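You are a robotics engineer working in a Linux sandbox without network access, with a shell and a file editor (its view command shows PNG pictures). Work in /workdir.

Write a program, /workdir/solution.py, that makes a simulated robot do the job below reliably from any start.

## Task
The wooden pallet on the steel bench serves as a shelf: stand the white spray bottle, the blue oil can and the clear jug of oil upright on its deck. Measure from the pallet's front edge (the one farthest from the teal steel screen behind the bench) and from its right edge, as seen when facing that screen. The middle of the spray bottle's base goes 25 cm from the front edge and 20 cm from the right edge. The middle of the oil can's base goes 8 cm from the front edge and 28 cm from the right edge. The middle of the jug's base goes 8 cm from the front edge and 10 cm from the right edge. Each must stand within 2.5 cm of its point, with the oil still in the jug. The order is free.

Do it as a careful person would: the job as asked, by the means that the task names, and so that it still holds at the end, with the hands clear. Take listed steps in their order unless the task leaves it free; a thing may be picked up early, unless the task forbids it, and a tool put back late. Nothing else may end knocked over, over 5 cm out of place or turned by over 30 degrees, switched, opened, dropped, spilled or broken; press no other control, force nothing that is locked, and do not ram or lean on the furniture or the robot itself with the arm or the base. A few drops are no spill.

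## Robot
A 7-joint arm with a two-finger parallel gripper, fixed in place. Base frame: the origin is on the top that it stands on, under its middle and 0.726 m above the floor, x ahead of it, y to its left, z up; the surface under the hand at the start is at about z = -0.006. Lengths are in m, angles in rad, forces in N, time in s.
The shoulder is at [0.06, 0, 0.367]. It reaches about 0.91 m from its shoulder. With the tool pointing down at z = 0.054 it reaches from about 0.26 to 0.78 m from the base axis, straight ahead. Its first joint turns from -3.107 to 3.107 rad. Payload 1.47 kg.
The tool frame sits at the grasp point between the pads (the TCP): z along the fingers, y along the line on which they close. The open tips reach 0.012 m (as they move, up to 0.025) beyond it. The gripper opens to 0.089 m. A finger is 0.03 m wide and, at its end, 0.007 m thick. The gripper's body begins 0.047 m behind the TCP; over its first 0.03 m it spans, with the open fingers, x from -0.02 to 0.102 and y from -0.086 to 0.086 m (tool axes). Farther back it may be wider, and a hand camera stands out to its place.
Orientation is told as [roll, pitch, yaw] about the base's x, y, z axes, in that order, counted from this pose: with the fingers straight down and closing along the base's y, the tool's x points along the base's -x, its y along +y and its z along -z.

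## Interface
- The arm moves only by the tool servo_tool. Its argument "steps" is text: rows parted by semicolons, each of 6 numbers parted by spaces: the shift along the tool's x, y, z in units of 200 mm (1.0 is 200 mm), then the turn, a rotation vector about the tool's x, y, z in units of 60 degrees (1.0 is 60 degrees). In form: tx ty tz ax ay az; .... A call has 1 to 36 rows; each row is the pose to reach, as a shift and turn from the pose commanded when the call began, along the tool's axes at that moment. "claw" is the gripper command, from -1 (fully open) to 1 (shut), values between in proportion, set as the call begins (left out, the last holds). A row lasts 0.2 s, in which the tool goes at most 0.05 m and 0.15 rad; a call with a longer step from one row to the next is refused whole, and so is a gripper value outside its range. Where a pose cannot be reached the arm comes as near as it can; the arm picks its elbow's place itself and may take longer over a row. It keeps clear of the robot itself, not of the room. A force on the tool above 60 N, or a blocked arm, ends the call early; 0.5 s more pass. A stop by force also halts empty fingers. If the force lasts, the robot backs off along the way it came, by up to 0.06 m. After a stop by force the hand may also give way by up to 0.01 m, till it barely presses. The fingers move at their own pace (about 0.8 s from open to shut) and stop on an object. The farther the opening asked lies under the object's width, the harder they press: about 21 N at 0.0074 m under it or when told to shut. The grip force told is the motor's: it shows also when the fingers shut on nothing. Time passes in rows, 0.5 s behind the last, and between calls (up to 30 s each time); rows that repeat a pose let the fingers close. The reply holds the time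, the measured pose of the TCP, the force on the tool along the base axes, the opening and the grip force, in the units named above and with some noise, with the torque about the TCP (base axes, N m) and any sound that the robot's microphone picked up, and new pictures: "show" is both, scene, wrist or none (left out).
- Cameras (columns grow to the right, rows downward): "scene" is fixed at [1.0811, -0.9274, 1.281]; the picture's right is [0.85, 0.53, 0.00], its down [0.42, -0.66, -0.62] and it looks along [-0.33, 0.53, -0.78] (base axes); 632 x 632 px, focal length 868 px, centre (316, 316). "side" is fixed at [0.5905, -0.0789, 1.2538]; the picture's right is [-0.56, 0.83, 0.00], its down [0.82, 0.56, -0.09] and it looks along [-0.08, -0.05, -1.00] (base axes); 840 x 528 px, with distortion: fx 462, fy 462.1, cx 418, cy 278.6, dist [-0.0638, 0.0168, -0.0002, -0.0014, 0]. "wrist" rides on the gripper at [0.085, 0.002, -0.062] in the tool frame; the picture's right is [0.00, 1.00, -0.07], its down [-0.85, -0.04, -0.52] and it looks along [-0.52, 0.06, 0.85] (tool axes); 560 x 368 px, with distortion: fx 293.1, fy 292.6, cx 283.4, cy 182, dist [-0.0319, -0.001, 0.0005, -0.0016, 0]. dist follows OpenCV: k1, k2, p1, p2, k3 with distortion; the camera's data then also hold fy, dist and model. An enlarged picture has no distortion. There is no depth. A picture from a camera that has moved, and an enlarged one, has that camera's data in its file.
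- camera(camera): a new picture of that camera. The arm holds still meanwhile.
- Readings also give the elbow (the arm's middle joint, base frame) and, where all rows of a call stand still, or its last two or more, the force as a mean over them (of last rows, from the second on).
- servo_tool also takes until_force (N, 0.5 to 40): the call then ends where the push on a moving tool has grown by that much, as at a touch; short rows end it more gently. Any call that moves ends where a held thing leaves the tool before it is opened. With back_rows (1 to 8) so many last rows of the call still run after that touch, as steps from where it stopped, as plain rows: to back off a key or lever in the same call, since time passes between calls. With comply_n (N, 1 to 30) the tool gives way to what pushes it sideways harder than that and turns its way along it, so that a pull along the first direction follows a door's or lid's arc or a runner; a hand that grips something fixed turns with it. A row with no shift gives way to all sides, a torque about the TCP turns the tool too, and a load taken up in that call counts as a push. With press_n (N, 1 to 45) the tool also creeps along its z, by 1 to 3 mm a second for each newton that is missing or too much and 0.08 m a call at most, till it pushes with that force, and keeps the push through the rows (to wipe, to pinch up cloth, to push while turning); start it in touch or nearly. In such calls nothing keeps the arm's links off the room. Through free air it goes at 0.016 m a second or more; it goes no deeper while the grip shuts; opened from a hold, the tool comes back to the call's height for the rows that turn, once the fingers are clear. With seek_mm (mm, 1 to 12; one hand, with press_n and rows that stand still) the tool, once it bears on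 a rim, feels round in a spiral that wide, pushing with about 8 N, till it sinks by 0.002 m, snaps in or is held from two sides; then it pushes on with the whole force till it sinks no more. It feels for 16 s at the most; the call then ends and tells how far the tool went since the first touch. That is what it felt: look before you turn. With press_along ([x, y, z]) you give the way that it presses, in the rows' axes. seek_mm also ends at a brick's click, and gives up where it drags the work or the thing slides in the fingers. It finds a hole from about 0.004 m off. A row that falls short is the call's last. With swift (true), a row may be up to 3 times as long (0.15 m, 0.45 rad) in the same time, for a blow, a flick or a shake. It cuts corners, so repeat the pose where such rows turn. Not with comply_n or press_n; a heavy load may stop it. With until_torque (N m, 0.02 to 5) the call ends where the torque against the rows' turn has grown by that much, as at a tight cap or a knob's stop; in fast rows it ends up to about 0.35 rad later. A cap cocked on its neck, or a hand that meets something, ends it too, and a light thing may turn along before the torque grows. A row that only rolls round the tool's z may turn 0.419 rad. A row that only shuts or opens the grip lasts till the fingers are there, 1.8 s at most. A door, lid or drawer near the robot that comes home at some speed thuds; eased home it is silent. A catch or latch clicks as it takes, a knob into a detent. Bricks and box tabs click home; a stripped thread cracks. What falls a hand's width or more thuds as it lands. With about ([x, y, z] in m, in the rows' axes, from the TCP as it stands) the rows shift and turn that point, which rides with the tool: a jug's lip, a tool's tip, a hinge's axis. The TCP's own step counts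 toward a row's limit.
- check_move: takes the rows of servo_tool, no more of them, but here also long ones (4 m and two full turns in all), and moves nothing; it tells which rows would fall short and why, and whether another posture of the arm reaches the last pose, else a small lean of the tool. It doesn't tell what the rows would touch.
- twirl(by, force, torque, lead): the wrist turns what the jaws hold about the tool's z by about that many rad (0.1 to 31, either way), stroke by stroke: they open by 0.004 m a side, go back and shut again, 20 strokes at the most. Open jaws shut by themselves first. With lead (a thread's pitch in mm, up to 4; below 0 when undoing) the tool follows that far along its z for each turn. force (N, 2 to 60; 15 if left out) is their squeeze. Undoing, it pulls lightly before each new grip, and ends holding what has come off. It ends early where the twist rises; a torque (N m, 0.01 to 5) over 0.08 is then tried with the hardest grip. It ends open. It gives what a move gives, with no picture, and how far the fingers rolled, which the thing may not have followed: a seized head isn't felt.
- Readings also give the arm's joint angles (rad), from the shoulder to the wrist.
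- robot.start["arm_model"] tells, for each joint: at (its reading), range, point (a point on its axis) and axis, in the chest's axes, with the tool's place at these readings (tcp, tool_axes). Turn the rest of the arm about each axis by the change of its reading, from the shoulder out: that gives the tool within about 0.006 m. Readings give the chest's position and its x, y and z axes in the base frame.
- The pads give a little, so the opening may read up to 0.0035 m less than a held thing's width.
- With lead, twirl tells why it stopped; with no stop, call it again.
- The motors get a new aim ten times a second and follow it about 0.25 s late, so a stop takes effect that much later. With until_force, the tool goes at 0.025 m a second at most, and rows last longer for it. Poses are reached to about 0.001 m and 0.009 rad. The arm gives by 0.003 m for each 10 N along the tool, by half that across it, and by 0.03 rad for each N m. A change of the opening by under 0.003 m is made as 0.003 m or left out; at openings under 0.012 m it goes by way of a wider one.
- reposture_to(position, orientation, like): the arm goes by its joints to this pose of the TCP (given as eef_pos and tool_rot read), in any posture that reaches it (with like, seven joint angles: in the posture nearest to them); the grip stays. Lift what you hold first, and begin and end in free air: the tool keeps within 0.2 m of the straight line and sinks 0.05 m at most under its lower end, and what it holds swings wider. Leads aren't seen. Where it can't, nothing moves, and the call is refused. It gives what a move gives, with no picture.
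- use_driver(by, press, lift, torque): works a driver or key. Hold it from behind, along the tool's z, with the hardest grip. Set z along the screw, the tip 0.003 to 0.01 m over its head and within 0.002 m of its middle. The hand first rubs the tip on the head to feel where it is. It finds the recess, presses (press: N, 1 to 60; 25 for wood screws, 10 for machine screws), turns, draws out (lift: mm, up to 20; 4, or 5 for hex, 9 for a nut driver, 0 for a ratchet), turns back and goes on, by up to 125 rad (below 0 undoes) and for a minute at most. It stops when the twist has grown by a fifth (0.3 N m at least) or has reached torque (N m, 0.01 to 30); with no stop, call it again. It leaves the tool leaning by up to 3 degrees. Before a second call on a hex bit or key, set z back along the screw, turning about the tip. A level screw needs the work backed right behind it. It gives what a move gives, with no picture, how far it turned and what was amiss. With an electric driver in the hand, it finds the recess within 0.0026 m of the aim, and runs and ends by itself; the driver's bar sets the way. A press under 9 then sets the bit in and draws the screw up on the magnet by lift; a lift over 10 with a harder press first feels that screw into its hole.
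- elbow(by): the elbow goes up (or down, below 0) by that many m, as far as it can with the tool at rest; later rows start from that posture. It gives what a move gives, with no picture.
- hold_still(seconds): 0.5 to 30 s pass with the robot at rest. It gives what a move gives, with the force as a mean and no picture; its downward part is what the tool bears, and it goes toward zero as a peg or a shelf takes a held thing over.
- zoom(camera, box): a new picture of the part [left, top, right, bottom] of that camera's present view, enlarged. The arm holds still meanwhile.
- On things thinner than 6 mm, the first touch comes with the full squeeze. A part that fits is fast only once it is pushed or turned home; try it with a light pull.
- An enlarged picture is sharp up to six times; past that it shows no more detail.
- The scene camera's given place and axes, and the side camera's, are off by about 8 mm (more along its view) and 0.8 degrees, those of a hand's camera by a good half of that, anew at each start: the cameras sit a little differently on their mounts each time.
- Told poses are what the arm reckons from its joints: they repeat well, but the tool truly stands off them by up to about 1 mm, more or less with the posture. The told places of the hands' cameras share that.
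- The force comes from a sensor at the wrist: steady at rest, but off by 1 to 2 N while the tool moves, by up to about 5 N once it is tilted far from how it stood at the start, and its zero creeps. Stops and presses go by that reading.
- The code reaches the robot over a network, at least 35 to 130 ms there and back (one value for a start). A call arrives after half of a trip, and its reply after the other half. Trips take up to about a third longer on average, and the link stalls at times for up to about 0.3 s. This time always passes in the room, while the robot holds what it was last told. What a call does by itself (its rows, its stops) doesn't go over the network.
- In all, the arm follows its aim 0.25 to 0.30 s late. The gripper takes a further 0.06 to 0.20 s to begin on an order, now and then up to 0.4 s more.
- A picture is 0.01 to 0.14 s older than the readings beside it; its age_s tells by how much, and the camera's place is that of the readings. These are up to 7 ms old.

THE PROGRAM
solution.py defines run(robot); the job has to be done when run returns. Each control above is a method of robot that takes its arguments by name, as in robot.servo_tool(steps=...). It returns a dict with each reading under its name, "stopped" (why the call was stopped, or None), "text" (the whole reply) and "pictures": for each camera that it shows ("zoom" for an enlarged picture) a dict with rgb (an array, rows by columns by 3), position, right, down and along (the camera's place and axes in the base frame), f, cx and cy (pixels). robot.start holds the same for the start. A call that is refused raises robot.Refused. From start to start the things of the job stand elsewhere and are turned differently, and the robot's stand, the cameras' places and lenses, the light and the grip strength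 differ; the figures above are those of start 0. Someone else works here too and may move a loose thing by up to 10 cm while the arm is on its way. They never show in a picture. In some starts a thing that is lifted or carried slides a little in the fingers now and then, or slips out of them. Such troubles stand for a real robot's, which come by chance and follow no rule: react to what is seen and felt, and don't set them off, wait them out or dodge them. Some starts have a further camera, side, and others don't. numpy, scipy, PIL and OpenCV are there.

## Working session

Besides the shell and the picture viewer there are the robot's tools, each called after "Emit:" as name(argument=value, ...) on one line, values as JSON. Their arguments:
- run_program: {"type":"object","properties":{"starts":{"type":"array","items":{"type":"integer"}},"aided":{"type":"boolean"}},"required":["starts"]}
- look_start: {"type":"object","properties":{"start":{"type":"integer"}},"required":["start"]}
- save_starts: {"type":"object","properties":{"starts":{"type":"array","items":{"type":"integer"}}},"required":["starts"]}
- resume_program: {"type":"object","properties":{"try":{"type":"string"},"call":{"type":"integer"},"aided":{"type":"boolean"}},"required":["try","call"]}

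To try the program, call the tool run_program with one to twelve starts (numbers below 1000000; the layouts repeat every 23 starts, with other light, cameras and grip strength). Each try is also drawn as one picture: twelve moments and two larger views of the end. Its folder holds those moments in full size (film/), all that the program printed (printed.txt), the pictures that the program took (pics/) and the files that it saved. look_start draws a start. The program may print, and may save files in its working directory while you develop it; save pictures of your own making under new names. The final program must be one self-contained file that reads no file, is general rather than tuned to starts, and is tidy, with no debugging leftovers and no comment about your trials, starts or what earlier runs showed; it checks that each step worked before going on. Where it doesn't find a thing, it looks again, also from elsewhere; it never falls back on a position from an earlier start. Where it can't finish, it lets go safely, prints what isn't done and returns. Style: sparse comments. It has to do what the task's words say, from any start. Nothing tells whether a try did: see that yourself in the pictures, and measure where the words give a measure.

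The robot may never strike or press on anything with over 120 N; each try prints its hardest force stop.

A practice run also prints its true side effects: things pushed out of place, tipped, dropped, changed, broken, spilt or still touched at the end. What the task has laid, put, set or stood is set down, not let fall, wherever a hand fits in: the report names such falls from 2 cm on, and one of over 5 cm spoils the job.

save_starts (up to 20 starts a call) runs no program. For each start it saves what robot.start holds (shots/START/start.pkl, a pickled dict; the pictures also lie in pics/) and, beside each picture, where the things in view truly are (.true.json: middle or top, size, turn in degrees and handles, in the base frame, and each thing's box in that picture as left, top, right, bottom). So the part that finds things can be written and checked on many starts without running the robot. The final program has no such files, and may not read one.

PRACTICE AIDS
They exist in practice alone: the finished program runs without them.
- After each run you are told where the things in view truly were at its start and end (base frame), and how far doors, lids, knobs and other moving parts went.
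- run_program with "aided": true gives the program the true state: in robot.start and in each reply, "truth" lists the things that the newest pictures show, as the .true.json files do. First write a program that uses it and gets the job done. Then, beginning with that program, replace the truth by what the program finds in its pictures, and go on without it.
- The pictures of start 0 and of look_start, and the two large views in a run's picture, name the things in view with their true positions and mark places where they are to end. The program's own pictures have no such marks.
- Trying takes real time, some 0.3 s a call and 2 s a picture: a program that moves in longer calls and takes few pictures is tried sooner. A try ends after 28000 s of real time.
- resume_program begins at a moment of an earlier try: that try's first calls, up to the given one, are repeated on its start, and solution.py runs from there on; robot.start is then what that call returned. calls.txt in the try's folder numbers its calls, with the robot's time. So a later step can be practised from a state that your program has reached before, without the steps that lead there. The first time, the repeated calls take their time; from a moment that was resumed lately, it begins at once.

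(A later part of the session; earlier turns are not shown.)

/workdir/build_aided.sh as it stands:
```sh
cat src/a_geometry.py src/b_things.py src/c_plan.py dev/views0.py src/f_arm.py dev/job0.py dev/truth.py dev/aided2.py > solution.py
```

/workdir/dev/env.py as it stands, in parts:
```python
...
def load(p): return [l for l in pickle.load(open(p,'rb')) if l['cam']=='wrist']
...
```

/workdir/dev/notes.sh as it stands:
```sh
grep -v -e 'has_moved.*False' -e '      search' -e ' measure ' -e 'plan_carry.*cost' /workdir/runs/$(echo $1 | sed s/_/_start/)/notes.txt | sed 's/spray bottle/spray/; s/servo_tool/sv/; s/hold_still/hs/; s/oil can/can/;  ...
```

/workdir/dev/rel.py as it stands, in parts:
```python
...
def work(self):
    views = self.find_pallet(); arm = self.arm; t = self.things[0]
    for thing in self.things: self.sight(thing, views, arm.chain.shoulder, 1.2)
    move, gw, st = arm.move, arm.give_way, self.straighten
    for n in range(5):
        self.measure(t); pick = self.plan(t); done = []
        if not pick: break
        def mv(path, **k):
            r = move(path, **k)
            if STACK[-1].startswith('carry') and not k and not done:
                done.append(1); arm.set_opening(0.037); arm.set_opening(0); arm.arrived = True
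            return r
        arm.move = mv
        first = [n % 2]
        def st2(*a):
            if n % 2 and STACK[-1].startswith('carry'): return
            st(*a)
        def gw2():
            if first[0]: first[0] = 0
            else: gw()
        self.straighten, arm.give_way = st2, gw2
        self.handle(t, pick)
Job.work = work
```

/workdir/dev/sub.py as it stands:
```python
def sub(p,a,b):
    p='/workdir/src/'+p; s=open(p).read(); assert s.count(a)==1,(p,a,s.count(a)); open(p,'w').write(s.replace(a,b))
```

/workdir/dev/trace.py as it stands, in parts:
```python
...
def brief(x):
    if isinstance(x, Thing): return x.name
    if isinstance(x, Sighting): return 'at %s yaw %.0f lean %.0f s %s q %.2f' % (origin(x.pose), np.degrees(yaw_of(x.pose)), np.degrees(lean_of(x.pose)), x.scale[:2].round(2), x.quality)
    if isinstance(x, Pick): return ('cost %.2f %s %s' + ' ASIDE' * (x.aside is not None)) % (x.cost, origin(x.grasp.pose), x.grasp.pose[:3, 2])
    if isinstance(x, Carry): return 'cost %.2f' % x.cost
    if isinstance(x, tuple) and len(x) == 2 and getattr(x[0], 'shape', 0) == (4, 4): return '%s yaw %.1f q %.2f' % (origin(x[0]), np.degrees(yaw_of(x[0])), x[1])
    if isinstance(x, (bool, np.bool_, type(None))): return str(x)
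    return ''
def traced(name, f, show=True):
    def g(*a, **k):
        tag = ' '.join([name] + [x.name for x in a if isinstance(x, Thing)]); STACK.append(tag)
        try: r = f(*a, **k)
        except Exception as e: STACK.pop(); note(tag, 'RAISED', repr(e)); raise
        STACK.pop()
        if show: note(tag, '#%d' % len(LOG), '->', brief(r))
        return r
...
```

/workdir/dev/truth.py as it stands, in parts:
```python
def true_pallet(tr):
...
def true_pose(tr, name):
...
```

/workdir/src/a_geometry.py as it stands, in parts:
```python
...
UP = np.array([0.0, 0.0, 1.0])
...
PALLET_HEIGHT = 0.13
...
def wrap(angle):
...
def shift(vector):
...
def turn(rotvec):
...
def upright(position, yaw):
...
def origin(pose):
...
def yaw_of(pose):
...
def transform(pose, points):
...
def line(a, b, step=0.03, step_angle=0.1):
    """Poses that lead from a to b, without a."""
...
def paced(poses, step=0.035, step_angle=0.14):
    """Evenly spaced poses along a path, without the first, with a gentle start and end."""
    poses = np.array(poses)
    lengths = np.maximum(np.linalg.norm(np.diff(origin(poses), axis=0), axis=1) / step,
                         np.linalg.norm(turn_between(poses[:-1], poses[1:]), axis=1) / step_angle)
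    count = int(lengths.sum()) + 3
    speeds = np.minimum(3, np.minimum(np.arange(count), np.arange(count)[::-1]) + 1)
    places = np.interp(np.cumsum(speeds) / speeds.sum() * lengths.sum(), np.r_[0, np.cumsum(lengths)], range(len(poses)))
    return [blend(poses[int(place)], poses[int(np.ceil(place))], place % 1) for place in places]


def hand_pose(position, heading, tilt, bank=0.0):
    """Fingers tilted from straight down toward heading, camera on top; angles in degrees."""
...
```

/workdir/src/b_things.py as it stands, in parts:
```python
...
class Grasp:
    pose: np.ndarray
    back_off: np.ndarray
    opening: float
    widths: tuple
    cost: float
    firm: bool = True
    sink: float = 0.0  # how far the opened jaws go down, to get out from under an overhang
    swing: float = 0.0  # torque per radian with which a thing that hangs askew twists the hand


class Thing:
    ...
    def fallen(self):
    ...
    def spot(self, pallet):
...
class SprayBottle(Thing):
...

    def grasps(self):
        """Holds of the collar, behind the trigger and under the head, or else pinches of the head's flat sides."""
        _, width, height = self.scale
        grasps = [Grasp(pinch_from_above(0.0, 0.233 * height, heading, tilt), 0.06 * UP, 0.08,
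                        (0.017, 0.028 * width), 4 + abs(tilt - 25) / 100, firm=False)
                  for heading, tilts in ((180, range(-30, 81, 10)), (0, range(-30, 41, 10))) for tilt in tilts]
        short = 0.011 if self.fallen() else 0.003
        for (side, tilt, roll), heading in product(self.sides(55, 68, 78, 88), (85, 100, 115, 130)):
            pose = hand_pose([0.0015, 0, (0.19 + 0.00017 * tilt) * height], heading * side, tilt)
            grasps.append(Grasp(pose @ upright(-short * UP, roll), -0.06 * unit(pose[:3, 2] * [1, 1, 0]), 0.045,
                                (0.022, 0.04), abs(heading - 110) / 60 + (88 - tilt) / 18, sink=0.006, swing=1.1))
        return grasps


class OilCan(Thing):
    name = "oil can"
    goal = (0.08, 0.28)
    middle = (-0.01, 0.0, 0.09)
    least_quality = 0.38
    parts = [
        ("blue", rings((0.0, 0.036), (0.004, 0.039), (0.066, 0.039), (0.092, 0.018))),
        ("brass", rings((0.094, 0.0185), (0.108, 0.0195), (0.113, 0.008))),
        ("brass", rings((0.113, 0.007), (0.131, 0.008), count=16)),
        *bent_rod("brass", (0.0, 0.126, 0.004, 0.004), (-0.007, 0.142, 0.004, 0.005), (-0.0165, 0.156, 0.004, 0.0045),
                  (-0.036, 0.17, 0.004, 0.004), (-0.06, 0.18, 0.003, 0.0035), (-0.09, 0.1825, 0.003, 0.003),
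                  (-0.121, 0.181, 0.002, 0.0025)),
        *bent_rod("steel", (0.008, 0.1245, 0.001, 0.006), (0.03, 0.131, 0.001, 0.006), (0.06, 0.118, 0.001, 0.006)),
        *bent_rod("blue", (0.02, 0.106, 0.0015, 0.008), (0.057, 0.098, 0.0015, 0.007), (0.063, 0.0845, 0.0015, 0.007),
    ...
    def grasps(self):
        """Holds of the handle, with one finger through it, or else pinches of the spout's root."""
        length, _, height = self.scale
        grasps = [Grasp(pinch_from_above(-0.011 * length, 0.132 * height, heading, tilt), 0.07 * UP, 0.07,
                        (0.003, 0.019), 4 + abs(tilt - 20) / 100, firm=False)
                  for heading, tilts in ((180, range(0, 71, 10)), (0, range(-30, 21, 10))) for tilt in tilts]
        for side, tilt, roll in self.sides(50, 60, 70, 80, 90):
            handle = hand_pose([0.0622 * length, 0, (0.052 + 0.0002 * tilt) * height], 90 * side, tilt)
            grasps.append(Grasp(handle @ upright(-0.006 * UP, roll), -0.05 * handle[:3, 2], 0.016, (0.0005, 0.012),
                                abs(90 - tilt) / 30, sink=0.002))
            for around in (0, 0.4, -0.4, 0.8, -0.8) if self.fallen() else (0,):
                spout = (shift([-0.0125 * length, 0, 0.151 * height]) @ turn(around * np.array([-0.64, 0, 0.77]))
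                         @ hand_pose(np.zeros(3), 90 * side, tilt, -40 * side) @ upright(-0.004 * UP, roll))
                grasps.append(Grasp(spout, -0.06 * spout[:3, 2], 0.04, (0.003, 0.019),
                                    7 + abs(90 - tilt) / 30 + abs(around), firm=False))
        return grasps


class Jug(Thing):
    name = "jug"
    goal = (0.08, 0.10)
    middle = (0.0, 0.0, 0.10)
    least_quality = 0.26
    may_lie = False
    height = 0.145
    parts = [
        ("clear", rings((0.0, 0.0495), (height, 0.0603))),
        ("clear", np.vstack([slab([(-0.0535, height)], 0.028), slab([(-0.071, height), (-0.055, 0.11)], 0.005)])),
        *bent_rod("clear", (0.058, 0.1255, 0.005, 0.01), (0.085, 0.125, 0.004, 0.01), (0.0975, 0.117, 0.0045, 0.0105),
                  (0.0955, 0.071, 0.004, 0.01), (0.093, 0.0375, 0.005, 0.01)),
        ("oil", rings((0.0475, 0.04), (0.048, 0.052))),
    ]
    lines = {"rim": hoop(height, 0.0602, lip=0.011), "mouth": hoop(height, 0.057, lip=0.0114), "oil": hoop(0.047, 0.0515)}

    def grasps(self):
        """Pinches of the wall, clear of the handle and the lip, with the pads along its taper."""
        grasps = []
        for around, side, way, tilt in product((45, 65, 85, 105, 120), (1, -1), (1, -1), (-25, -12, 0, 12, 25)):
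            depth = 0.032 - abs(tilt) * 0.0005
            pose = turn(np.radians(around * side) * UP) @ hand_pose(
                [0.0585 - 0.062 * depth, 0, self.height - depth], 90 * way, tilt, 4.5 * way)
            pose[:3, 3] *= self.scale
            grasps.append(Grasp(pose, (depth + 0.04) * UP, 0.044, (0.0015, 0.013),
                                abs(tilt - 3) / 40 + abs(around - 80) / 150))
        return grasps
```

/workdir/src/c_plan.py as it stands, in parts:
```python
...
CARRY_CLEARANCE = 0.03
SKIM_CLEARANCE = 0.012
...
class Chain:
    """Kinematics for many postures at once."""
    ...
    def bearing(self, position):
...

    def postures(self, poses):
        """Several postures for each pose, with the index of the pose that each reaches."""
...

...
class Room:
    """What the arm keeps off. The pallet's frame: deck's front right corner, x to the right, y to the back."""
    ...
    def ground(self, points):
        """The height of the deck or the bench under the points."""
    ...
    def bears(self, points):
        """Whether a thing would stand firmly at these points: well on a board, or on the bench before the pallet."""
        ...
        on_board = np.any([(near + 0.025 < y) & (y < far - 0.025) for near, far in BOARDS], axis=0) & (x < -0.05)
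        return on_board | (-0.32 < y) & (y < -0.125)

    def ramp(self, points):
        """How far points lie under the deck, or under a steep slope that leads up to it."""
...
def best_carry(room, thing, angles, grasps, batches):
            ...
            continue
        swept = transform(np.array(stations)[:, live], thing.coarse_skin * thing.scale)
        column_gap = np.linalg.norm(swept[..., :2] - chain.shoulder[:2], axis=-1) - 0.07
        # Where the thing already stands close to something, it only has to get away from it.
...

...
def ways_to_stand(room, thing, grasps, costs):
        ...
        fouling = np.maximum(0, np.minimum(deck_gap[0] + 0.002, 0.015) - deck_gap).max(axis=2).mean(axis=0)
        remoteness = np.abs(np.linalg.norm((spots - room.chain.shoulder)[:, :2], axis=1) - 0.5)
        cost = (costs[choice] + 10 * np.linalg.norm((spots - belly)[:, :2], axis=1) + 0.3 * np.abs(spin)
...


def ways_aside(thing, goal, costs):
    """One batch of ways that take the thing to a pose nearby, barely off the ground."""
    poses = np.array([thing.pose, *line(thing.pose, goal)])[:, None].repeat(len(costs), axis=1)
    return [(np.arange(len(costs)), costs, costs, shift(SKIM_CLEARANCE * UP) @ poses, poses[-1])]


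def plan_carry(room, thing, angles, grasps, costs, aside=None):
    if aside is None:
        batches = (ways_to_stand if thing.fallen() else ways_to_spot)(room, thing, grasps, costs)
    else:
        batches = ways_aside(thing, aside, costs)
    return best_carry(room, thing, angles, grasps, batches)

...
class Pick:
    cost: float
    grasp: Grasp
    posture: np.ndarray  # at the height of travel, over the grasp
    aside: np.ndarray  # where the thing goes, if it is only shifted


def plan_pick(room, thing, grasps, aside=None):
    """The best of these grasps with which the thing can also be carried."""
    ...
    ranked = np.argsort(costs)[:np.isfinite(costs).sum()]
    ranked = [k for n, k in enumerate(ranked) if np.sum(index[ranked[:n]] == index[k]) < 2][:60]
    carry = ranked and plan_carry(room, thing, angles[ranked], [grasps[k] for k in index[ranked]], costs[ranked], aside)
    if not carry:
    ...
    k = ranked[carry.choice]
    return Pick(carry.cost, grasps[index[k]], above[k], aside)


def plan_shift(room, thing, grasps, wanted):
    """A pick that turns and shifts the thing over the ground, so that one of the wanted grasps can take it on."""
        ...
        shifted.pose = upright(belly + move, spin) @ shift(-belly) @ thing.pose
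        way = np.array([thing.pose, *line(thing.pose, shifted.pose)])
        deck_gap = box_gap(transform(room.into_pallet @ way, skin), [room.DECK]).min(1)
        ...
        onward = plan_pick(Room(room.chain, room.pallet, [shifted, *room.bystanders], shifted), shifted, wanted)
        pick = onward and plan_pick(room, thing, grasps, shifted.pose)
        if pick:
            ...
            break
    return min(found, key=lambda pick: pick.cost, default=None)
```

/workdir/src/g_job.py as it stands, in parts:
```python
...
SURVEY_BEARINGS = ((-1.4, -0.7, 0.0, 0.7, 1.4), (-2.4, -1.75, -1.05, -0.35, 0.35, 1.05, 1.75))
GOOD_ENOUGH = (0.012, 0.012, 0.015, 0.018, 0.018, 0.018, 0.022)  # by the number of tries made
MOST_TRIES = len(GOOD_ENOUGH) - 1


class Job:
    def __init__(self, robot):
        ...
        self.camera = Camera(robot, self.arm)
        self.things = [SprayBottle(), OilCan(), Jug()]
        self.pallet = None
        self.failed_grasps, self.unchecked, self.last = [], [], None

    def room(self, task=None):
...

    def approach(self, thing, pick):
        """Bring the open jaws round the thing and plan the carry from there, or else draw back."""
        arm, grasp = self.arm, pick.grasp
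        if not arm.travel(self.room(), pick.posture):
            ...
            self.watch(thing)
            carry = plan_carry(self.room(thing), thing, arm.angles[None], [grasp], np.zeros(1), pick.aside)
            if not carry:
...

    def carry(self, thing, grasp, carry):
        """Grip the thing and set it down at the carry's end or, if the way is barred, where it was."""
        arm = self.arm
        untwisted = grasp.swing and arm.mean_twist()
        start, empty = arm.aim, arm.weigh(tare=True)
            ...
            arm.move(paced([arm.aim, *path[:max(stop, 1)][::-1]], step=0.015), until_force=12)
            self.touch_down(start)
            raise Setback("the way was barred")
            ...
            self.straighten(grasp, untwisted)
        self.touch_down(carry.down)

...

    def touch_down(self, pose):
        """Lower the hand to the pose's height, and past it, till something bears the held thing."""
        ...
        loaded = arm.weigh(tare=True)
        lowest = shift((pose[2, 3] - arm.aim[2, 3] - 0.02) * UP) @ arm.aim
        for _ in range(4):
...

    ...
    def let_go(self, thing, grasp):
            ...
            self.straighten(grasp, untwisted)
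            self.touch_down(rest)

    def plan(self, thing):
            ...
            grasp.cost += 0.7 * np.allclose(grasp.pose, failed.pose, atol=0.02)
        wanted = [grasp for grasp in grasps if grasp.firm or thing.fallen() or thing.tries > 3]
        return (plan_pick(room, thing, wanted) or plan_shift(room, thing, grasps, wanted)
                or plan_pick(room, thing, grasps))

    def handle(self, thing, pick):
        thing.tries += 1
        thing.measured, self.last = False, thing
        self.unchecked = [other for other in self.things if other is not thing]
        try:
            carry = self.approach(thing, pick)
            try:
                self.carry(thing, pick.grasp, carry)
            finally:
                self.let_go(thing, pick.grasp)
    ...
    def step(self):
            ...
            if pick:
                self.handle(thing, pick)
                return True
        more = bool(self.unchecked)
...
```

View /workdir/v/a.jpg

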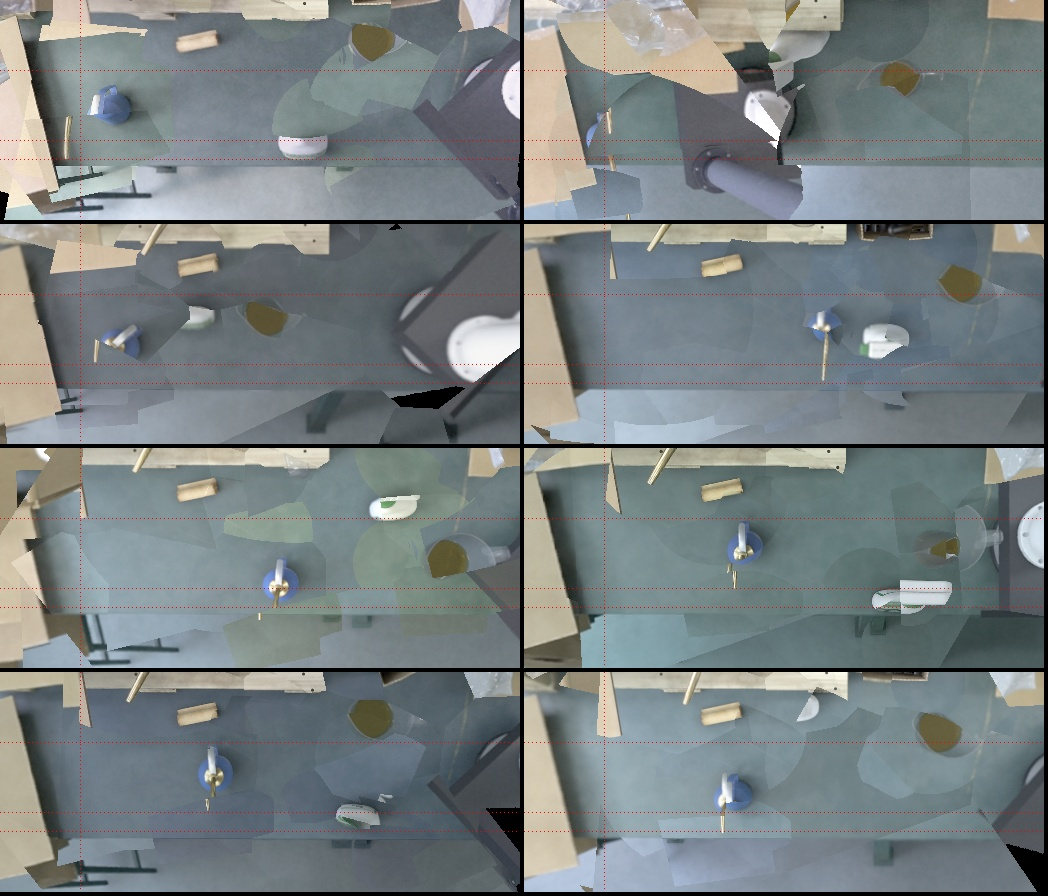

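```bash
cd /workdir; export OMP_NUM_THREADS=1; rm -rf dev/src_v022; cp -r src dev/src_v022; python - <<'E'
exec(open('dev/sub.py').read())
sub('a_geometry.py','''    """Evenly spaced poses along a path, without the first, with a gentle start and end."""''','''    """Poses along a path, without the first: slow at its ends and where its own poses lie close."""''')
sub('a_geometry.py','''poses[1:]), axis=1) / step_angle)
    count = int(lengths''','''poses[1:]), axis=1) / step_angle).clip(0.7)
    count = int(lengths''')
sub('b_things.py','''    least_quality = 0.38
''','''    spout = (-0.085, 0.0, 0.182)
    least_quality = 0.38
''')
sub('b_things.py','''abs(around), firm=False))
        return grasps
''','''abs(around), firm=False))
        return grasps

    def towing_grasps(self):
        poses = [hand_pose(self.scale * (-0.108, 0, 0.184), 0, tilt) for tilt in (45, 55, 65, 75)]
        return [Grasp(pose, -0.05 * pose[:3, 2], 0.05, (0.001, 0.012), 0) for pose in poses]
''')
sub('b_things.py','''    least_quality = 0.26
''','''    hook = (0.095, 0.0, 0.062)
    least_quality = 0.26
''')
sub('b_things.py','''    def grasps(self):
        """Pinches of the wall''','''    def grasps(self, tilts=(-25, -12, 0, 12, 25)):
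        """Pinches of the wall''')
sub('b_things.py','(1, -1), (1, -1), (-25, -12, 0, 12, 25)):','(1, -1), (1, -1), tilts):')
p='c_plan.py'
sub(p,'(-0.32 < y) & (y < -0.125)','(-0.305 < y) & (y < -0.125) & (x > -0.57)')
sub(p,'''def ways_aside(thing, goal, costs):
    """One batch of ways that take the thing to a pose nearby, barely off the ground."""
    poses = np.array([thing.pose, *line(thing.pose, goal)])[:, None].repeat(len(costs), axis=1)
    return [(np.arange(len(costs)), costs, costs, shift(SKIM_CLEARANCE * UP) @ poses, poses[-1])]


def plan_carry(room, thing, angles, grasps, costs, aside=None):
    if aside is None:
        batches = (ways_to_stand if thing.fallen() else ways_to_spot)(room, thing, grasps, costs)
    else:
        batches = ways_aside(thing, aside, costs)
''','''def skimming(start, end):
    """A way for a thing that keeps it barely off the ground."""
    return np.array([shift(SKIM_CLEARANCE * UP) @ pose for pose in [start, *line(start, end, step=0.012)]] + [end])


def plan_carry(room, thing, angles, grasps, costs, way=None):
    if way is None:
        batches = (ways_to_stand if thing.fallen() else ways_to_spot)(room, thing, grasps, costs)
    else:
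        poses = way[:, None].repeat(len(grasps), axis=1)
        batches = [(np.arange(len(grasps)), costs, costs, poses[:-1], poses[-1])]
''')
sub(p,'''    grasp: Grasp
    posture''','''    thing: Thing
    grasp: Grasp
    posture''')
sub(p,'''    aside: np.ndarray  # where the thing goes, if it is only shifted
''','''    room: Room
    way: np.ndarray  # the thing's poses, if it is neither stood up nor taken to its point
''')
sub(p,'grasps, aside=None):','grasps, way=None):')
sub(p,'costs[ranked], aside)','costs[ranked], way)')
sub(p,'Pick(carry.cost, grasps[index[k]], above[k], aside)','Pick(carry.cost, thing, grasps[index[k]], above[k], room, way)')
sub(p,'way = np.array([thing.pose, *line(thing.pose, shifted.pose)])','way = skimming(thing.pose, shifted.pose)')
sub(p,'grasps, shifted.pose)','grasps, way)')
sub(p,'''    return min(found, key=lambda pick: pick.cost, default=None)
''','''    return cheapest(found)


def plan_tow(room, can):
    """A pick that draws a far can toward the arm by the end of its spout."""
    goals = upright(origin(can.pose), room.chain.bearing(origin(can.pose)) + np.array([0, 0.15, -0.15]))
    goals = goals @ shift([0.66 - room.chain.distance(origin(can.pose)), 0, 0])
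    return cheapest(plan_pick(room, can, can.towing_grasps(), skimming(can.pose, goal))
                    for goal in goals[room.bears(origin(goals))])


def plan_hook(room, jug, can):
    """A pick that swings a far can's spout toward the arm with the jug's handle, and puts the jug back."""
    start, axis, picks = origin(jug.pose), origin(can.pose), []
    swing = wrap(room.chain.bearing(axis) - yaw_of(can.pose))
    turns = np.linspace(-0.22 * np.sign(swing), swing, 22)
    arc = origin(can.pose @ turn(np.outer(turns, UP)) @ shift(can.spout * can.scale))
    for skew, sense in product((0, 0.25, -0.25), (1, -1)):
        yaw = room.chain.bearing(arc[0]) + skew
        hooked = upright(arc, yaw) @ shift(-jug.scale * jug.hook)
        near = hooked[-1] @ shift([-0.08, 0, 0])
        spin = (yaw - yaw_of(jug.pose)) % (2 * np.pi * sense)
        out = upright(np.linspace(start, origin(near), 24), yaw_of(jug.pose) + np.linspace(0, spin, 24))
        out[:, 2, 3] = room.pallet[2, 3] - PALLET_HEIGHT
        out[:, 2, 3] += room.ramp(transform(out, jug.coarse_skin)).max(1).clip(0) + CARRY_CLEARANCE
        high, over = shift(0.05 * UP) @ np.array([near, hooked[0]])
        way = [*out, *paced([out[-1], high]), *paced([high, over]), *paced([over, hooked[0]]), *hooked,
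               *paced([hooked[-1], near, out[-1]]), *out[::-1], jug.pose]
        picks.append(plan_pick(room, jug, jug.grasps((25, 32, 39, 46)), np.array(way)))
    return cheapest(picks)
''')
sub(p,'''def plan_shift(''','''def cheapest(picks):
    return min(filter(None, picks), key=lambda pick: pick.cost, default=None)


def plan_shift(''')
sub(p,'''    def postures(self''','''    def distance(self, position):
        return np.linalg.norm((position - self.shoulder)[..., :2], axis=-1)

    def postures(self''')
sub(p,'np.linalg.norm(swept[..., :2] - chain.shoulder[:2], axis=-1) - 0.07','chain.distance(swept) - 0.07')
sub(p,'np.linalg.norm((spots - room.chain.shoulder)[:, :2], axis=1)','room.chain.distance(spots)')
sub(p,'''< 2][:60]
''','''< 2][:60 if way is None else None]
''')
E
cat > dev/thook.py <<'E'
import pickle,json,time,sys
exec(''.join(open(f'/workdir/src/{f}.py').read() for f in ['a_geometry','b_things','c_plan']))
np.set_printoptions(precision=3,suppress=True,linewidth=170)
exec(open('/workdir/dev/truth.py').read())
def ds(p):
    if not p: return 'None'
    z=p.grasp.pose[:3,2]; return 'c%.2f %s az%.0f t%.0f'%(p.cost,origin(p.grasp.pose),np.degrees(np.arctan2(z[1],z[0])),np.degrees(np.arccos(-z[2])))
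i=1
s=pickle.load(open(f'shots/{i}/start.pkl','rb')); ch=Chain(s)
tr=json.load(open(f'shots/{i}/pics/000_scene.true.json'))['things']
things=b,c,j=[SprayBottle(),OilCan(),Jug()]; pal=true_pallet(tr); ip=np.linalg.inv(pal)
for t in things: t.pose,t.scale=true_pose(tr,t.name)
b.pose=upright(b.spot(pal),ch.bearing(b.spot(pal))+np.pi)
t0=time.time(); p=plan_hook(Room(ch,pal,[b,j],j),j,c); print(ds(p),time.time()-t0, p and len(paced(p.way)))
P=c.pose
for a in (0,40,55,70,85,97):
    c.pose=P@turn(np.radians(a)*UP); p=plan_tow(Room(ch,pal,things,c),c); print(a,ds(p),p and origin(ip@p.way[-1]))
c.pose=p.way[-1]; room=Room(ch,pal,things,c); gs=c.grasps(); f=[g for g in gs if g.firm]; print(ds(plan_pick(room,c,f)),ds(plan_shift(room,c,gs,f)))
E
python dev/thook.py
```

```text
c2.87 [ 0.005 -0.058  0.136] az9 t46 2.7331225872039795 86
0 None None
40 None None
55 None None
70 c1.01 [-0.113  0.     0.193] az-0 t45 [-0.25  -0.165 -0.13 ]
85 c0.41 [-0.113  0.     0.193] az-0 t45 [-0.25  -0.165 -0.13 ]
97 c0.00 [-0.113  0.     0.193] az-0 t45 [-0.244 -0.205 -0.13 ]
None c6.71 [-0.013  0.     0.165] az-0 t10
```

```bash
cd /workdir; export OMP_NUM_THREADS=1; python - <<'E'
exec(open('dev/sub.py').read())
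p='g_job.py'
sub(p,'GOOD_ENOUGH = (0.012, 0.012, 0.015, 0.018, 0.018, 0.018, 0.022)','GOOD_ENOUGH = (0.012, 0.012, 0.012, 0.014, 0.014, 0.016, 0.018, 0.018, 0.022)')
sub(p,'MOST_TRIES = len(GOOD_ENOUGH) - 1\n','MOST_TRIES = len(GOOD_ENOUGH) - 1\nFAR = 0.78\n')
sub(p,'''        self.things = [SprayBottle(), OilCan(), Jug()]
''','''        self.can, self.jug = OilCan(), Jug()
        self.things = [SprayBottle(), self.can, self.jug]
''')
sub(p,'''    def approach(self, thing, pick):''','''    def approach(self, pick):''')
sub(p,'arm, grasp = self.arm, pick.grasp','arm, thing, grasp = self.arm, pick.thing, pick.grasp')
sub(p,'plan_carry(self.room(thing), thing, arm.angles[None], [grasp], np.zeros(1), pick.aside)','plan_carry(pick.room, thing, arm.angles[None], [grasp], np.zeros(1), pick.way)')
sub(p,'''    def carry(self, thing, grasp, carry):
        """Grip the thing and set it down at the carry's end or, if the way is barred, where it was."""
        arm = self.arm
''','''    def carry(self, pick, carry):
        """Grip the thing and set it down at the carry's end or, if the way is barred, where it was."""
        arm, thing, grasp = self.arm, pick.thing, pick.grasp
''')
sub(p,'self.touch_down(start)','self.touch_down(start, grasp)')
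sub(p,'self.touch_down(carry.down)','self.touch_down(carry.down, grasp)')
sub(p,'self.touch_down(rest)','self.touch_down(rest, grasp)')
sub(p,'def touch_down(self, pose):','def touch_down(self, pose, grasp):')
sub(p,'arm.aim[2, 3] - 0.02) * UP','arm.aim[2, 3] - grasp.overrun) * UP')
sub('b_things.py','''    firm: bool = True
''','''    firm: bool = True
    overrun: float = 0.02  # how far the hand feels on for the ground, in setting the thing down
''')
sub('b_things.py','(0.001, 0.012), 0) for pose','(0.001, 0.012), 0, overrun=0.001) for pose')
sub(p,'''                or plan_pick(room, thing, grasps))

    def handle(self, thing, pick):
        thing.tries += 1
        thing.measured, self.last = False, thing
        self.unchecked = [other for other in self.things if other is not thing]
        try:
            carry = self.approach(thing, pick)
            try:
                self.carry(thing, pick.grasp, carry)
''','''                or plan_pick(room, thing, grasps) or thing is self.can and self.plan_fetch())

    def plan_fetch(self):
        """A pick that brings the can nearer, if it stands beyond the hand's reach."""
        chain, can, jug = self.arm.chain, self.can, self.jug
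        if can.fallen() or chain.distance(origin(can.pose)) < FAR:
            return None
        room = Room(chain, self.pallet, [thing for thing in self.things if thing is not can], jug)
        return plan_tow(self.room(can), can) or jug.measured and plan_hook(room, jug, can)

    def handle(self, pick):
        thing = pick.thing
        thing.measured, self.last = False, thing
        self.unchecked = [other for other in self.things if other is not thing]
        try:
            carry = self.approach(pick)
            try:
                self.carry(pick, carry)
''')
sub(p,'''                self.handle(thing, pick)
''','''                thing.tries, thing.measured = thing.tries + 1, False
                self.handle(pick)
''')
sub(p,'thing.tries > 3]','thing.tries > 5]')
E
sed -i "s/x.aside is not None/x.way is not None/; s/\[x.name for x in a if isinstance(x, Thing)\]/[getattr(x, 'thing', x).name for x in a if isinstance(x, (Thing, Pick))]/" dev/trace.py; sed -i 's/self.handle(t, pick)/self.handle(pick)/' dev/rel.py; sed -i 's/p\.aside/p.way[-1]/g' dev/tshift.py dev/dbg1.py; sh build.sh dev/trace.py; python -c "import solution"
```

```text
(no output)
```

Emit:
run_program(starts=[1013])

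```text
start 1013: the program ran to its end; ended at 543 s after 256 calls; force stops 0; side effects: none; picture: runs/023_start1013/film.png
truly, at the start (base frame, m): spray bottle middle [0.257, 0.443, 0.13], turned -132.0 degrees; front of the pallet top [0.743, 0.215, 0.125], turned -134.0 degrees; oil can middle [0.637, 0.734, 0.092], turned -47.0 degrees; oil jug middle [0.331, 0.13, 0.067], turned -138.0 degrees; spray bottle trigger middle [0.282, 0.47, 0.22], turned to -0.0 degrees (shut 0.0, open 20.0)
truly, at the end (base frame, m): spray bottle middle [0.782, 0.159, 0.26], turned 160.0 degrees; front of the pallet top [0.743, 0.215, 0.125], turned -134.0 degrees; oil can middle [0.709, 0.306, 0.222], turned 87.0 degrees; oil jug middle [0.564, 0.196, 0.197], turned -158.0 degrees; spray bottle trigger middle [0.816, 0.146, 0.35], turned to -0.0 degrees (shut 0.0, open 20.0); lined carton right flap middle [0.897, 0.326, 0.232], turned to 256.0 degrees (shut 0.0, open 256.0); paper wrapper middle [0.844, 0.46, 0.16], its own corners [[0.824, 0.415, 0.162], [0.879, 0.492, 0.162], [0.865, 0.506, 0.154], [0.805, 0.432, 0.155]], 29% lying open; lined carton near flap middle [0.817, 0.586, 0.27], turned to 186.0 degrees (shut 0.0, open 186.0); paper wrapper middle [0.832, 0.471, 0.14], its own corners [[0.852, 0.516, 0.144], [0.795, 0.44, 0.144], [0.813, 0.424, 0.133], [0.871, 0.501, 0.135]], 30% lying open; paper wrapper middle [0.868, 0.443, 0.161], its own corners [[0.889, 0.487, 0.166], [0.833, 0.411, 0.165], [0.848, 0.397, 0.153], [0.907, 0.472, 0.152]], 28% lying open; paper wrapper middle [0.858, 0.45, 0.14], its own corners [[0.838, 0.404, 0.145], [0.896, 0.481, 0.144], [0.878, 0.496, 0.133], [0.82, 0.419, 0.135]], 29% lying open; paper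 wrapper middle [0.881, 0.433, 0.14], its own corners [[0.901, 0.478, 0.144], [0.844, 0.402, 0.144], [0.862, 0.386, 0.133], [0.92, 0.463, 0.135]], 28% lying open; paper wrapper middle [0.916, 0.404, 0.161], its own corners [[0.897, 0.359, 0.163], [0.951, 0.436, 0.163], [0.937, 0.45, 0.155], [0.877, 0.375, 0.155]], 28% lying open; paper wrapper middle [0.906, 0.413, 0.14], its own corners [[0.885, 0.368, 0.146], [0.942, 0.444, 0.145], [0.926, 0.458, 0.133], [0.868, 0.382, 0.133]], 29% lying open; loose paper wrapper middle [0.634, 0.436, 0.005], its own corners [[0.663, 0.476, -0.001], [0.59, 0.414, -0.001], [0.611, 0.388, -0.005], [0.685, 0.45, -0.004]], 37% lying open; paper wrapper middle [0.941, 0.386, 0.16], its own corners [[0.961, 0.431, 0.164], [0.905, 0.355, 0.163], [0.919, 0.341, 0.151], [0.98, 0.415, 0.152]], 29% lying open
truly, parts that move: spray bottle trigger turns from 0 (shut) to 20 (open) degrees: -0 at the start, -0 to -0 on the way, -0 at the end; flapped carton left flap turns from 0 (shut) to 130 (open) degrees: 130 at the start, 130 to 130 on the way, 130 at the end; flapped carton right flap turns from 0 (shut) to 178 (open) degrees: 178 at the start, 178 to 178 on the way, 178 at the end; lined carton right flap turns from 0 (shut) to 256 (open) degrees: 256 at the start, 256 to 256 on the way, 256 at the end; lined carton near flap turns from 0 (shut) to 186 (open) degrees: 186 at the start, 186 to 186 on the way, 186 at the end; waste carton right flap turns from 0 (shut) to 174 (open) degrees: 174 at the start, 174 to 174 on the way, 174 at the end
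spray bottle: the spray bottle isn't where it was
oil can: it left the hand
The spray bottle stands 0 mm from its point.
The oil can stands 1 mm from its point.
The jug stands 9 mm from its point.
```

```bash
cd /workdir; sh dev/notes.sh 023_1013 | grep -A200 'plan can' | grep -v -e approach -e 'spray' -e 'lean [1-9]' | cut -c1-130 | head -75
```

```text
 188.8 plan can #28 -> cost 2.84 [ 0.005 -0.058 0.137] [ 0.712 0.117 -0.693] ASIDE
 234.4 carry jug hs [0.2989, 0.1796, 0.1297] w 0.044 g 0.0 F [0.4, -0.6, 0.1] M [0.06, 0.03, -0.06]
 236.2 carry jug sv [0.299, 0.1795, 0.1295] w 0.008 g 27.8 F [1.1, -0.9, 0.3] M [0.18, 0.12, -0.09]
 244.9 carry jug sv [0.5751, 0.6637, 0.3086] w 0.008 g 27.9 F [0.8, -0.8, -4.9] M [-0.11, -0.11, 0.1]
 253.5 carry jug sv [0.4613, 0.3946, 0.1591] w 0.0076 g 27.6 F [0.7, -1.0, -4.9] M [0.22, -0.1, 0.03]
 257.0 carry jug sv [0.298, 0.1801, 0.1592] w 0.0076 g 27.5 F [0.3, 0.3, -5.1] M [0.16, 0.23, -0.03]
 258.1 carry jug hs [0.2984, 0.18, 0.1597] w 0.0076 g 27.8 F [0.4, -0.3, -4.8] M [0.2, 0.24, -0.07]
 259.2 touch_down hs [0.2984, 0.18, 0.1597] w 0.0076 g 27.7 F [0.6, -0.4, -4.7] M [0.22, 0.25, -0.08]
 260.9 STOPPED stopped in row 6: the force on the tool changed by as much as was asked; the commanded pos
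 260.9 touch_down sv [0.2982, 0.1805, 0.1421] w 0.0076 g 27.9 F [0.4, -0.5, -3.5] M [0.2, 0.21, -0.07]
 261.9 touch_down hs [0.2983, 0.1805, 0.1421] w 0.0076 g 27.5 F [0.7, -0.2, -4.4] M [0.13, 0.27, -0.07]
 263.0 STOPPED stopped in row 2: the force on the tool changed by as much as was asked; the commanded pos
 263.0 touch_down sv [0.2981, 0.1804, 0.1421] w 0.0076 g 28.4 F [0.6, -0.6, -3.9] M [0.16, 0.23, -0.08]
 264.3 touch_down hs [0.2981, 0.1805, 0.1421] w 0.0076 g 28.0 F [0.5, -0.4, -4.2] M [0.18, 0.22, -0.06]
 266.9 let_go jug sv [0.2993, 0.1798, 0.142] w 0.0444 g 0.0 F [0.6, -0.2, 0.0] M [0.02, 0.06, -0.06]
 268.5 let_go jug sv [0.2994, 0.1794, 0.191] w 0.0444 g 0.2 F [0.4, -0.5, 0.0] M [0.04, 0.04, -0.07]
 280.6 search jug #33 -> at [ 0.338 0.142 -0.007] yaw -141 lean 0 s [1. 1.] q 0.57
 290.7 search can #35 -> None
 290.7 search can #35 -> None
 297.1 search can #37 -> at [ 0.573 0.516 -0.007] yaw 91 lean 0 s [1.05 1.04] q 0.26
 305.5 search can #39 -> at [ 0.587 0.528 -0.007] yaw -133 lean 0 s [1. 1.01] q 0.19
 305.5 plan can #39 -> cost 10.81 [-0.014 0.004 0.16 ] [ 0.112 -0.985 -0.133]
 323.2 carry can hs [0.5048, 0.4323, 0.0446] w 0.04 g 0.0 F [0.6, -0.3, -0.1] M [0.03, 0.09, 0.02]
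 324.9 carry can sv [0.505, 0.4323, 0.0448] w 0.0112 g 28.2 F [1.1, -0.2, 0.6] M [0.03, 0.08, 0.03]
 336.0 STOPPED stopped in row 17: the held thing left the tool; the commanded pose is now the measured on
 336.0 carry can sv [0.5306, 0.5909, 0.1612] w 0.0 g 21.9 F [1.2, -0.3, 0.2] M [-0.01, 0.1, 0.12]
 337.1 carry can hs [0.5307, 0.5909, 0.1612] w 0.0 g 21.2 F [0.9, -0.6, -0.2] M [0.05, 0.08, 0.08]
 337.1 carry can RAISED Setback('it left the hand')
 338.9 let_go can sv [0.5307, 0.5909, 0.1611] w 0.04 g 0.1 F [0.7, -0.6, -0.1] M [0.04, 0.06, 0.07]
 340.7 let_go can sv [0.5474, 0.5439, 0.1953] w 0.04 g 0.0 F [0.8, -0.5, 0.2] M [-0.01, 0.08, 0.08]
 350.8 search can #44 -> at [ 0.518 0.575 -0.007] yaw 145 lean 0 s [1. 1.01] q 0.21
 358.6 search can #46 -> at [ 0.506 0.591 -0.007] yaw -48 lean 0 s [0.98 1. ] q 0.20
 380.2 search jug #50 -> at [ 0.338 0.142 -0.007] yaw -141 lean 0 s [1. 1.] q 0.55
 380.2 plan can #50 -> cost 10.99 [-0.013 0.004 0.159] [ 0. -1. -0.]
 397.6 carry can hs [0.4492, 0.6723, 0.0414] w 0.04 g 0.0 F [0.6, -0.3, -0.2] M [0.02, 0.08, 0.04]
 399.4 carry can sv [0.4492, 0.6723, 0.0417] w 0.0108 g 27.4 F [0.7, -0.3, 0.0] M [0.04, 0.11, 0.04]
 410.8 carry can sv [0.5129, 0.5545, 0.1639] w 0.0108 g 28.0 F [0.7, -0.3, -2.2] M [-0.05, -0.04, 0.08]
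 411.9 carry can hs [0.5132, 0.5544, 0.1639] w 0.0108 g 27.9 F [0.5, -0.3, -1.8] M [-0.08, 0.01, 0.07]
 413.0 touch_down hs [0.5132, 0.5544, 0.1638] w 0.0108 g 27.6 F [0.2, -0.3, -2.1] M [-0.06, -0.03, 0.06]
 414.7 STOPPED stopped in row 6: the force on the tool changed by as much as was asked; the commanded pos
 414.7 touch_down sv [0.514, 0.5549, 0.153] w 0.0108 g 27.7 F [0.9, -0.6, -0.1] M [-0.01, -0.07, 0.16]
 415.8 touch_down hs [0.5141, 0.5549, 0.1531] w 0.0108 g 27.8 F [0.8, -0.2, -0.1] M [-0.02, -0.09, 0.09]
 417.4 let_go can sv [0.5141, 0.5549, 0.1531] w 0.04 g 0.1 F [0.4, -0.2, -0.2] M [0.01, -0.04, 0.05]
 419.4 let_go can sv [0.4593, 0.5287, 0.1537] w 0.04 g 0.1 F [1.0, -0.4, -0.1] M [-0.01, -0.01, 0.12]
 431.2 search can #55 -> at [ 0.504 0.572 -0.007] yaw 112 lean 0 s [1.06 1.03] q 0.78
 431.2 search can #55 -> at [ 0.504 0.572 -0.005] yaw 112 lean 0 s [1.05 1.04] q 0.88
 431.2 plan can #55 -> cost 2.25 [0.066 0.006 0.072] [ 0. -0.94 -0.342]
 448.1 carry can hs [0.4738, 0.6303, 0.0656] w 0.0164 g 0.1 F [0.7, -0.3, -0.2] M [0.01, 0.0, 0.06]
 449.7 carry can sv [0.4738, 0.6303, 0.0656] w 0.0036 g 25.6 F [0.3, -0.1, -0.1] M [-0.07, -0.02, 0.06]
 453.3 carry can sv [0.7111, 0.4006, 0.2255] w 0.0036 g 25.6 F [0.5, -0.1, -2.1] M [0.13, 0.02, 0.01]
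 454.4 carry can hs [0.7101, 0.4006, 0.2251] w 0.0036 g 25.4 F [0.6, -0.4, -2.0] M [0.14, 0.03, 0.04]
 455.5 touch_down hs [0.7101, 0.4006, 0.2249] w 0.0036 g 24.8 F [0.4, -0.3, -2.1] M [0.15, 0.02, 0.04]
 457.9 STOPPED stopped in row 9: the force on the tool changed by as much as was asked; the commanded pos
 457.9 touch_down sv [0.7112, 0.4014, 0.1978] w 0.0036 g 25.6 F [1.3, -0.5, 0.3] M [0.01, -0.03, 0.08]
 459.0 touch_down hs [0.7104, 0.4011, 0.1978] w 0.0036 g 26.0 F [1.1, -0.3, 0.0] M [-0.01, -0.08, 0.08]
 460.6 let_go can sv [0.7104, 0.4011, 0.1978] w 0.016 g 0.0 F [0.6, -0.5, -0.2] M [0.02, 0.0, 0.06]
 461.4 let_go can sv [0.7105, 0.4011, 0.1922] w 0.016 g 0.0 F [0.8, -0.1, 0.0] M [0.0, 0.03, 0.0]
 462.4 let_go can hs [0.7105, 0.4011, 0.1925] w 0.016 g 0.0 F [0.6, -0.1, 0.0] M [0.0, 0.03, 0.01]
 464.2 let_go can sv [0.6635, 0.4038, 0.2097] w 0.016 g 0.2 F [0.5, -0.4, -0.1] M [0.01, 0.01, 0.06]
 475.9 search can #60 -> at [0.711 0.336 0.123] yaw 87 lean 0 s [1.06 1.03] q 0.65
 475.9 plan jug #60 -> cost 0.84 [ 0.005 -0.057 0.119] [ 0.2 0.095 -0.975]
 496.0 carry jug hs [0.299, 0.1829, 0.1128] w 0.0436 g 0.1 F [0.4, -0.3, 0.3] M [0.04, 0.06, -0.02]
 497.8 carry jug sv [0.2989, 0.1829, 0.1126] w 0.006 g 27.7 F [0.3, 0.0, 0.0] M [0.28, 0.24, -0.01]
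 502.2 carry jug sv [0.5524, 0.2498, 0.2722] w 0.0052 g 27.2 F [0.4, 0.1, -4.9] M [0.23, 0.17, -0.02]
 503.3 carry jug hs [0.5522, 0.2496, 0.2726] w 0.0052 g 26.9 F [0.5, -0.4, -5.1] M [0.27, 0.2, -0.02]
 504.4 touch_down hs [0.5522, 0.2496, 0.2726] w 0.0052 g 27.0 F [0.7, -0.2, -4.8] M [0.25, 0.22, -0.02]
 506.3 STOPPED stopped in row 7: the force on the tool changed by as much as was asked; the commanded pos
 506.3 touch_down sv [0.5535, 0.2507, 0.253] w 0.0052 g 26.9 F [-0.1, 0.0, -2.5] M [0.21, 0.11, -0.01]
 507.4 touch_down hs [0.5526, 0.2497, 0.2531] w 0.0052 g 28.0 F [0.7, 0.4, -3.1] M [0.24, 0.05, 0.0]
 509.2 let_go jug sv [0.5527, 0.2497, 0.253] w 0.044 g 0.1 F [0.5, -0.2, -0.1] M [0.02, 0.07, -0.02]
 511.2 let_go jug sv [0.552, 0.2491, 0.3186] w 0.044 g 0.1 F [0.6, -0.2, -0.1] M [0.01, 0.08, -0.02]
 523.8 search jug #65 -> at [0.579 0.202 0.123] yaw -159 lean 0 s [1. 1.01] q 0.53
 543.0 search can #69 -> at [0.711 0.335 0.123] yaw 87 lean 0 s [1.06 1.03] q 0.69
 543.0 search can #69 -> at [0.711 0.336 0.123] yaw 87 lean 0 s [1.06 1.03] q 0.69
```

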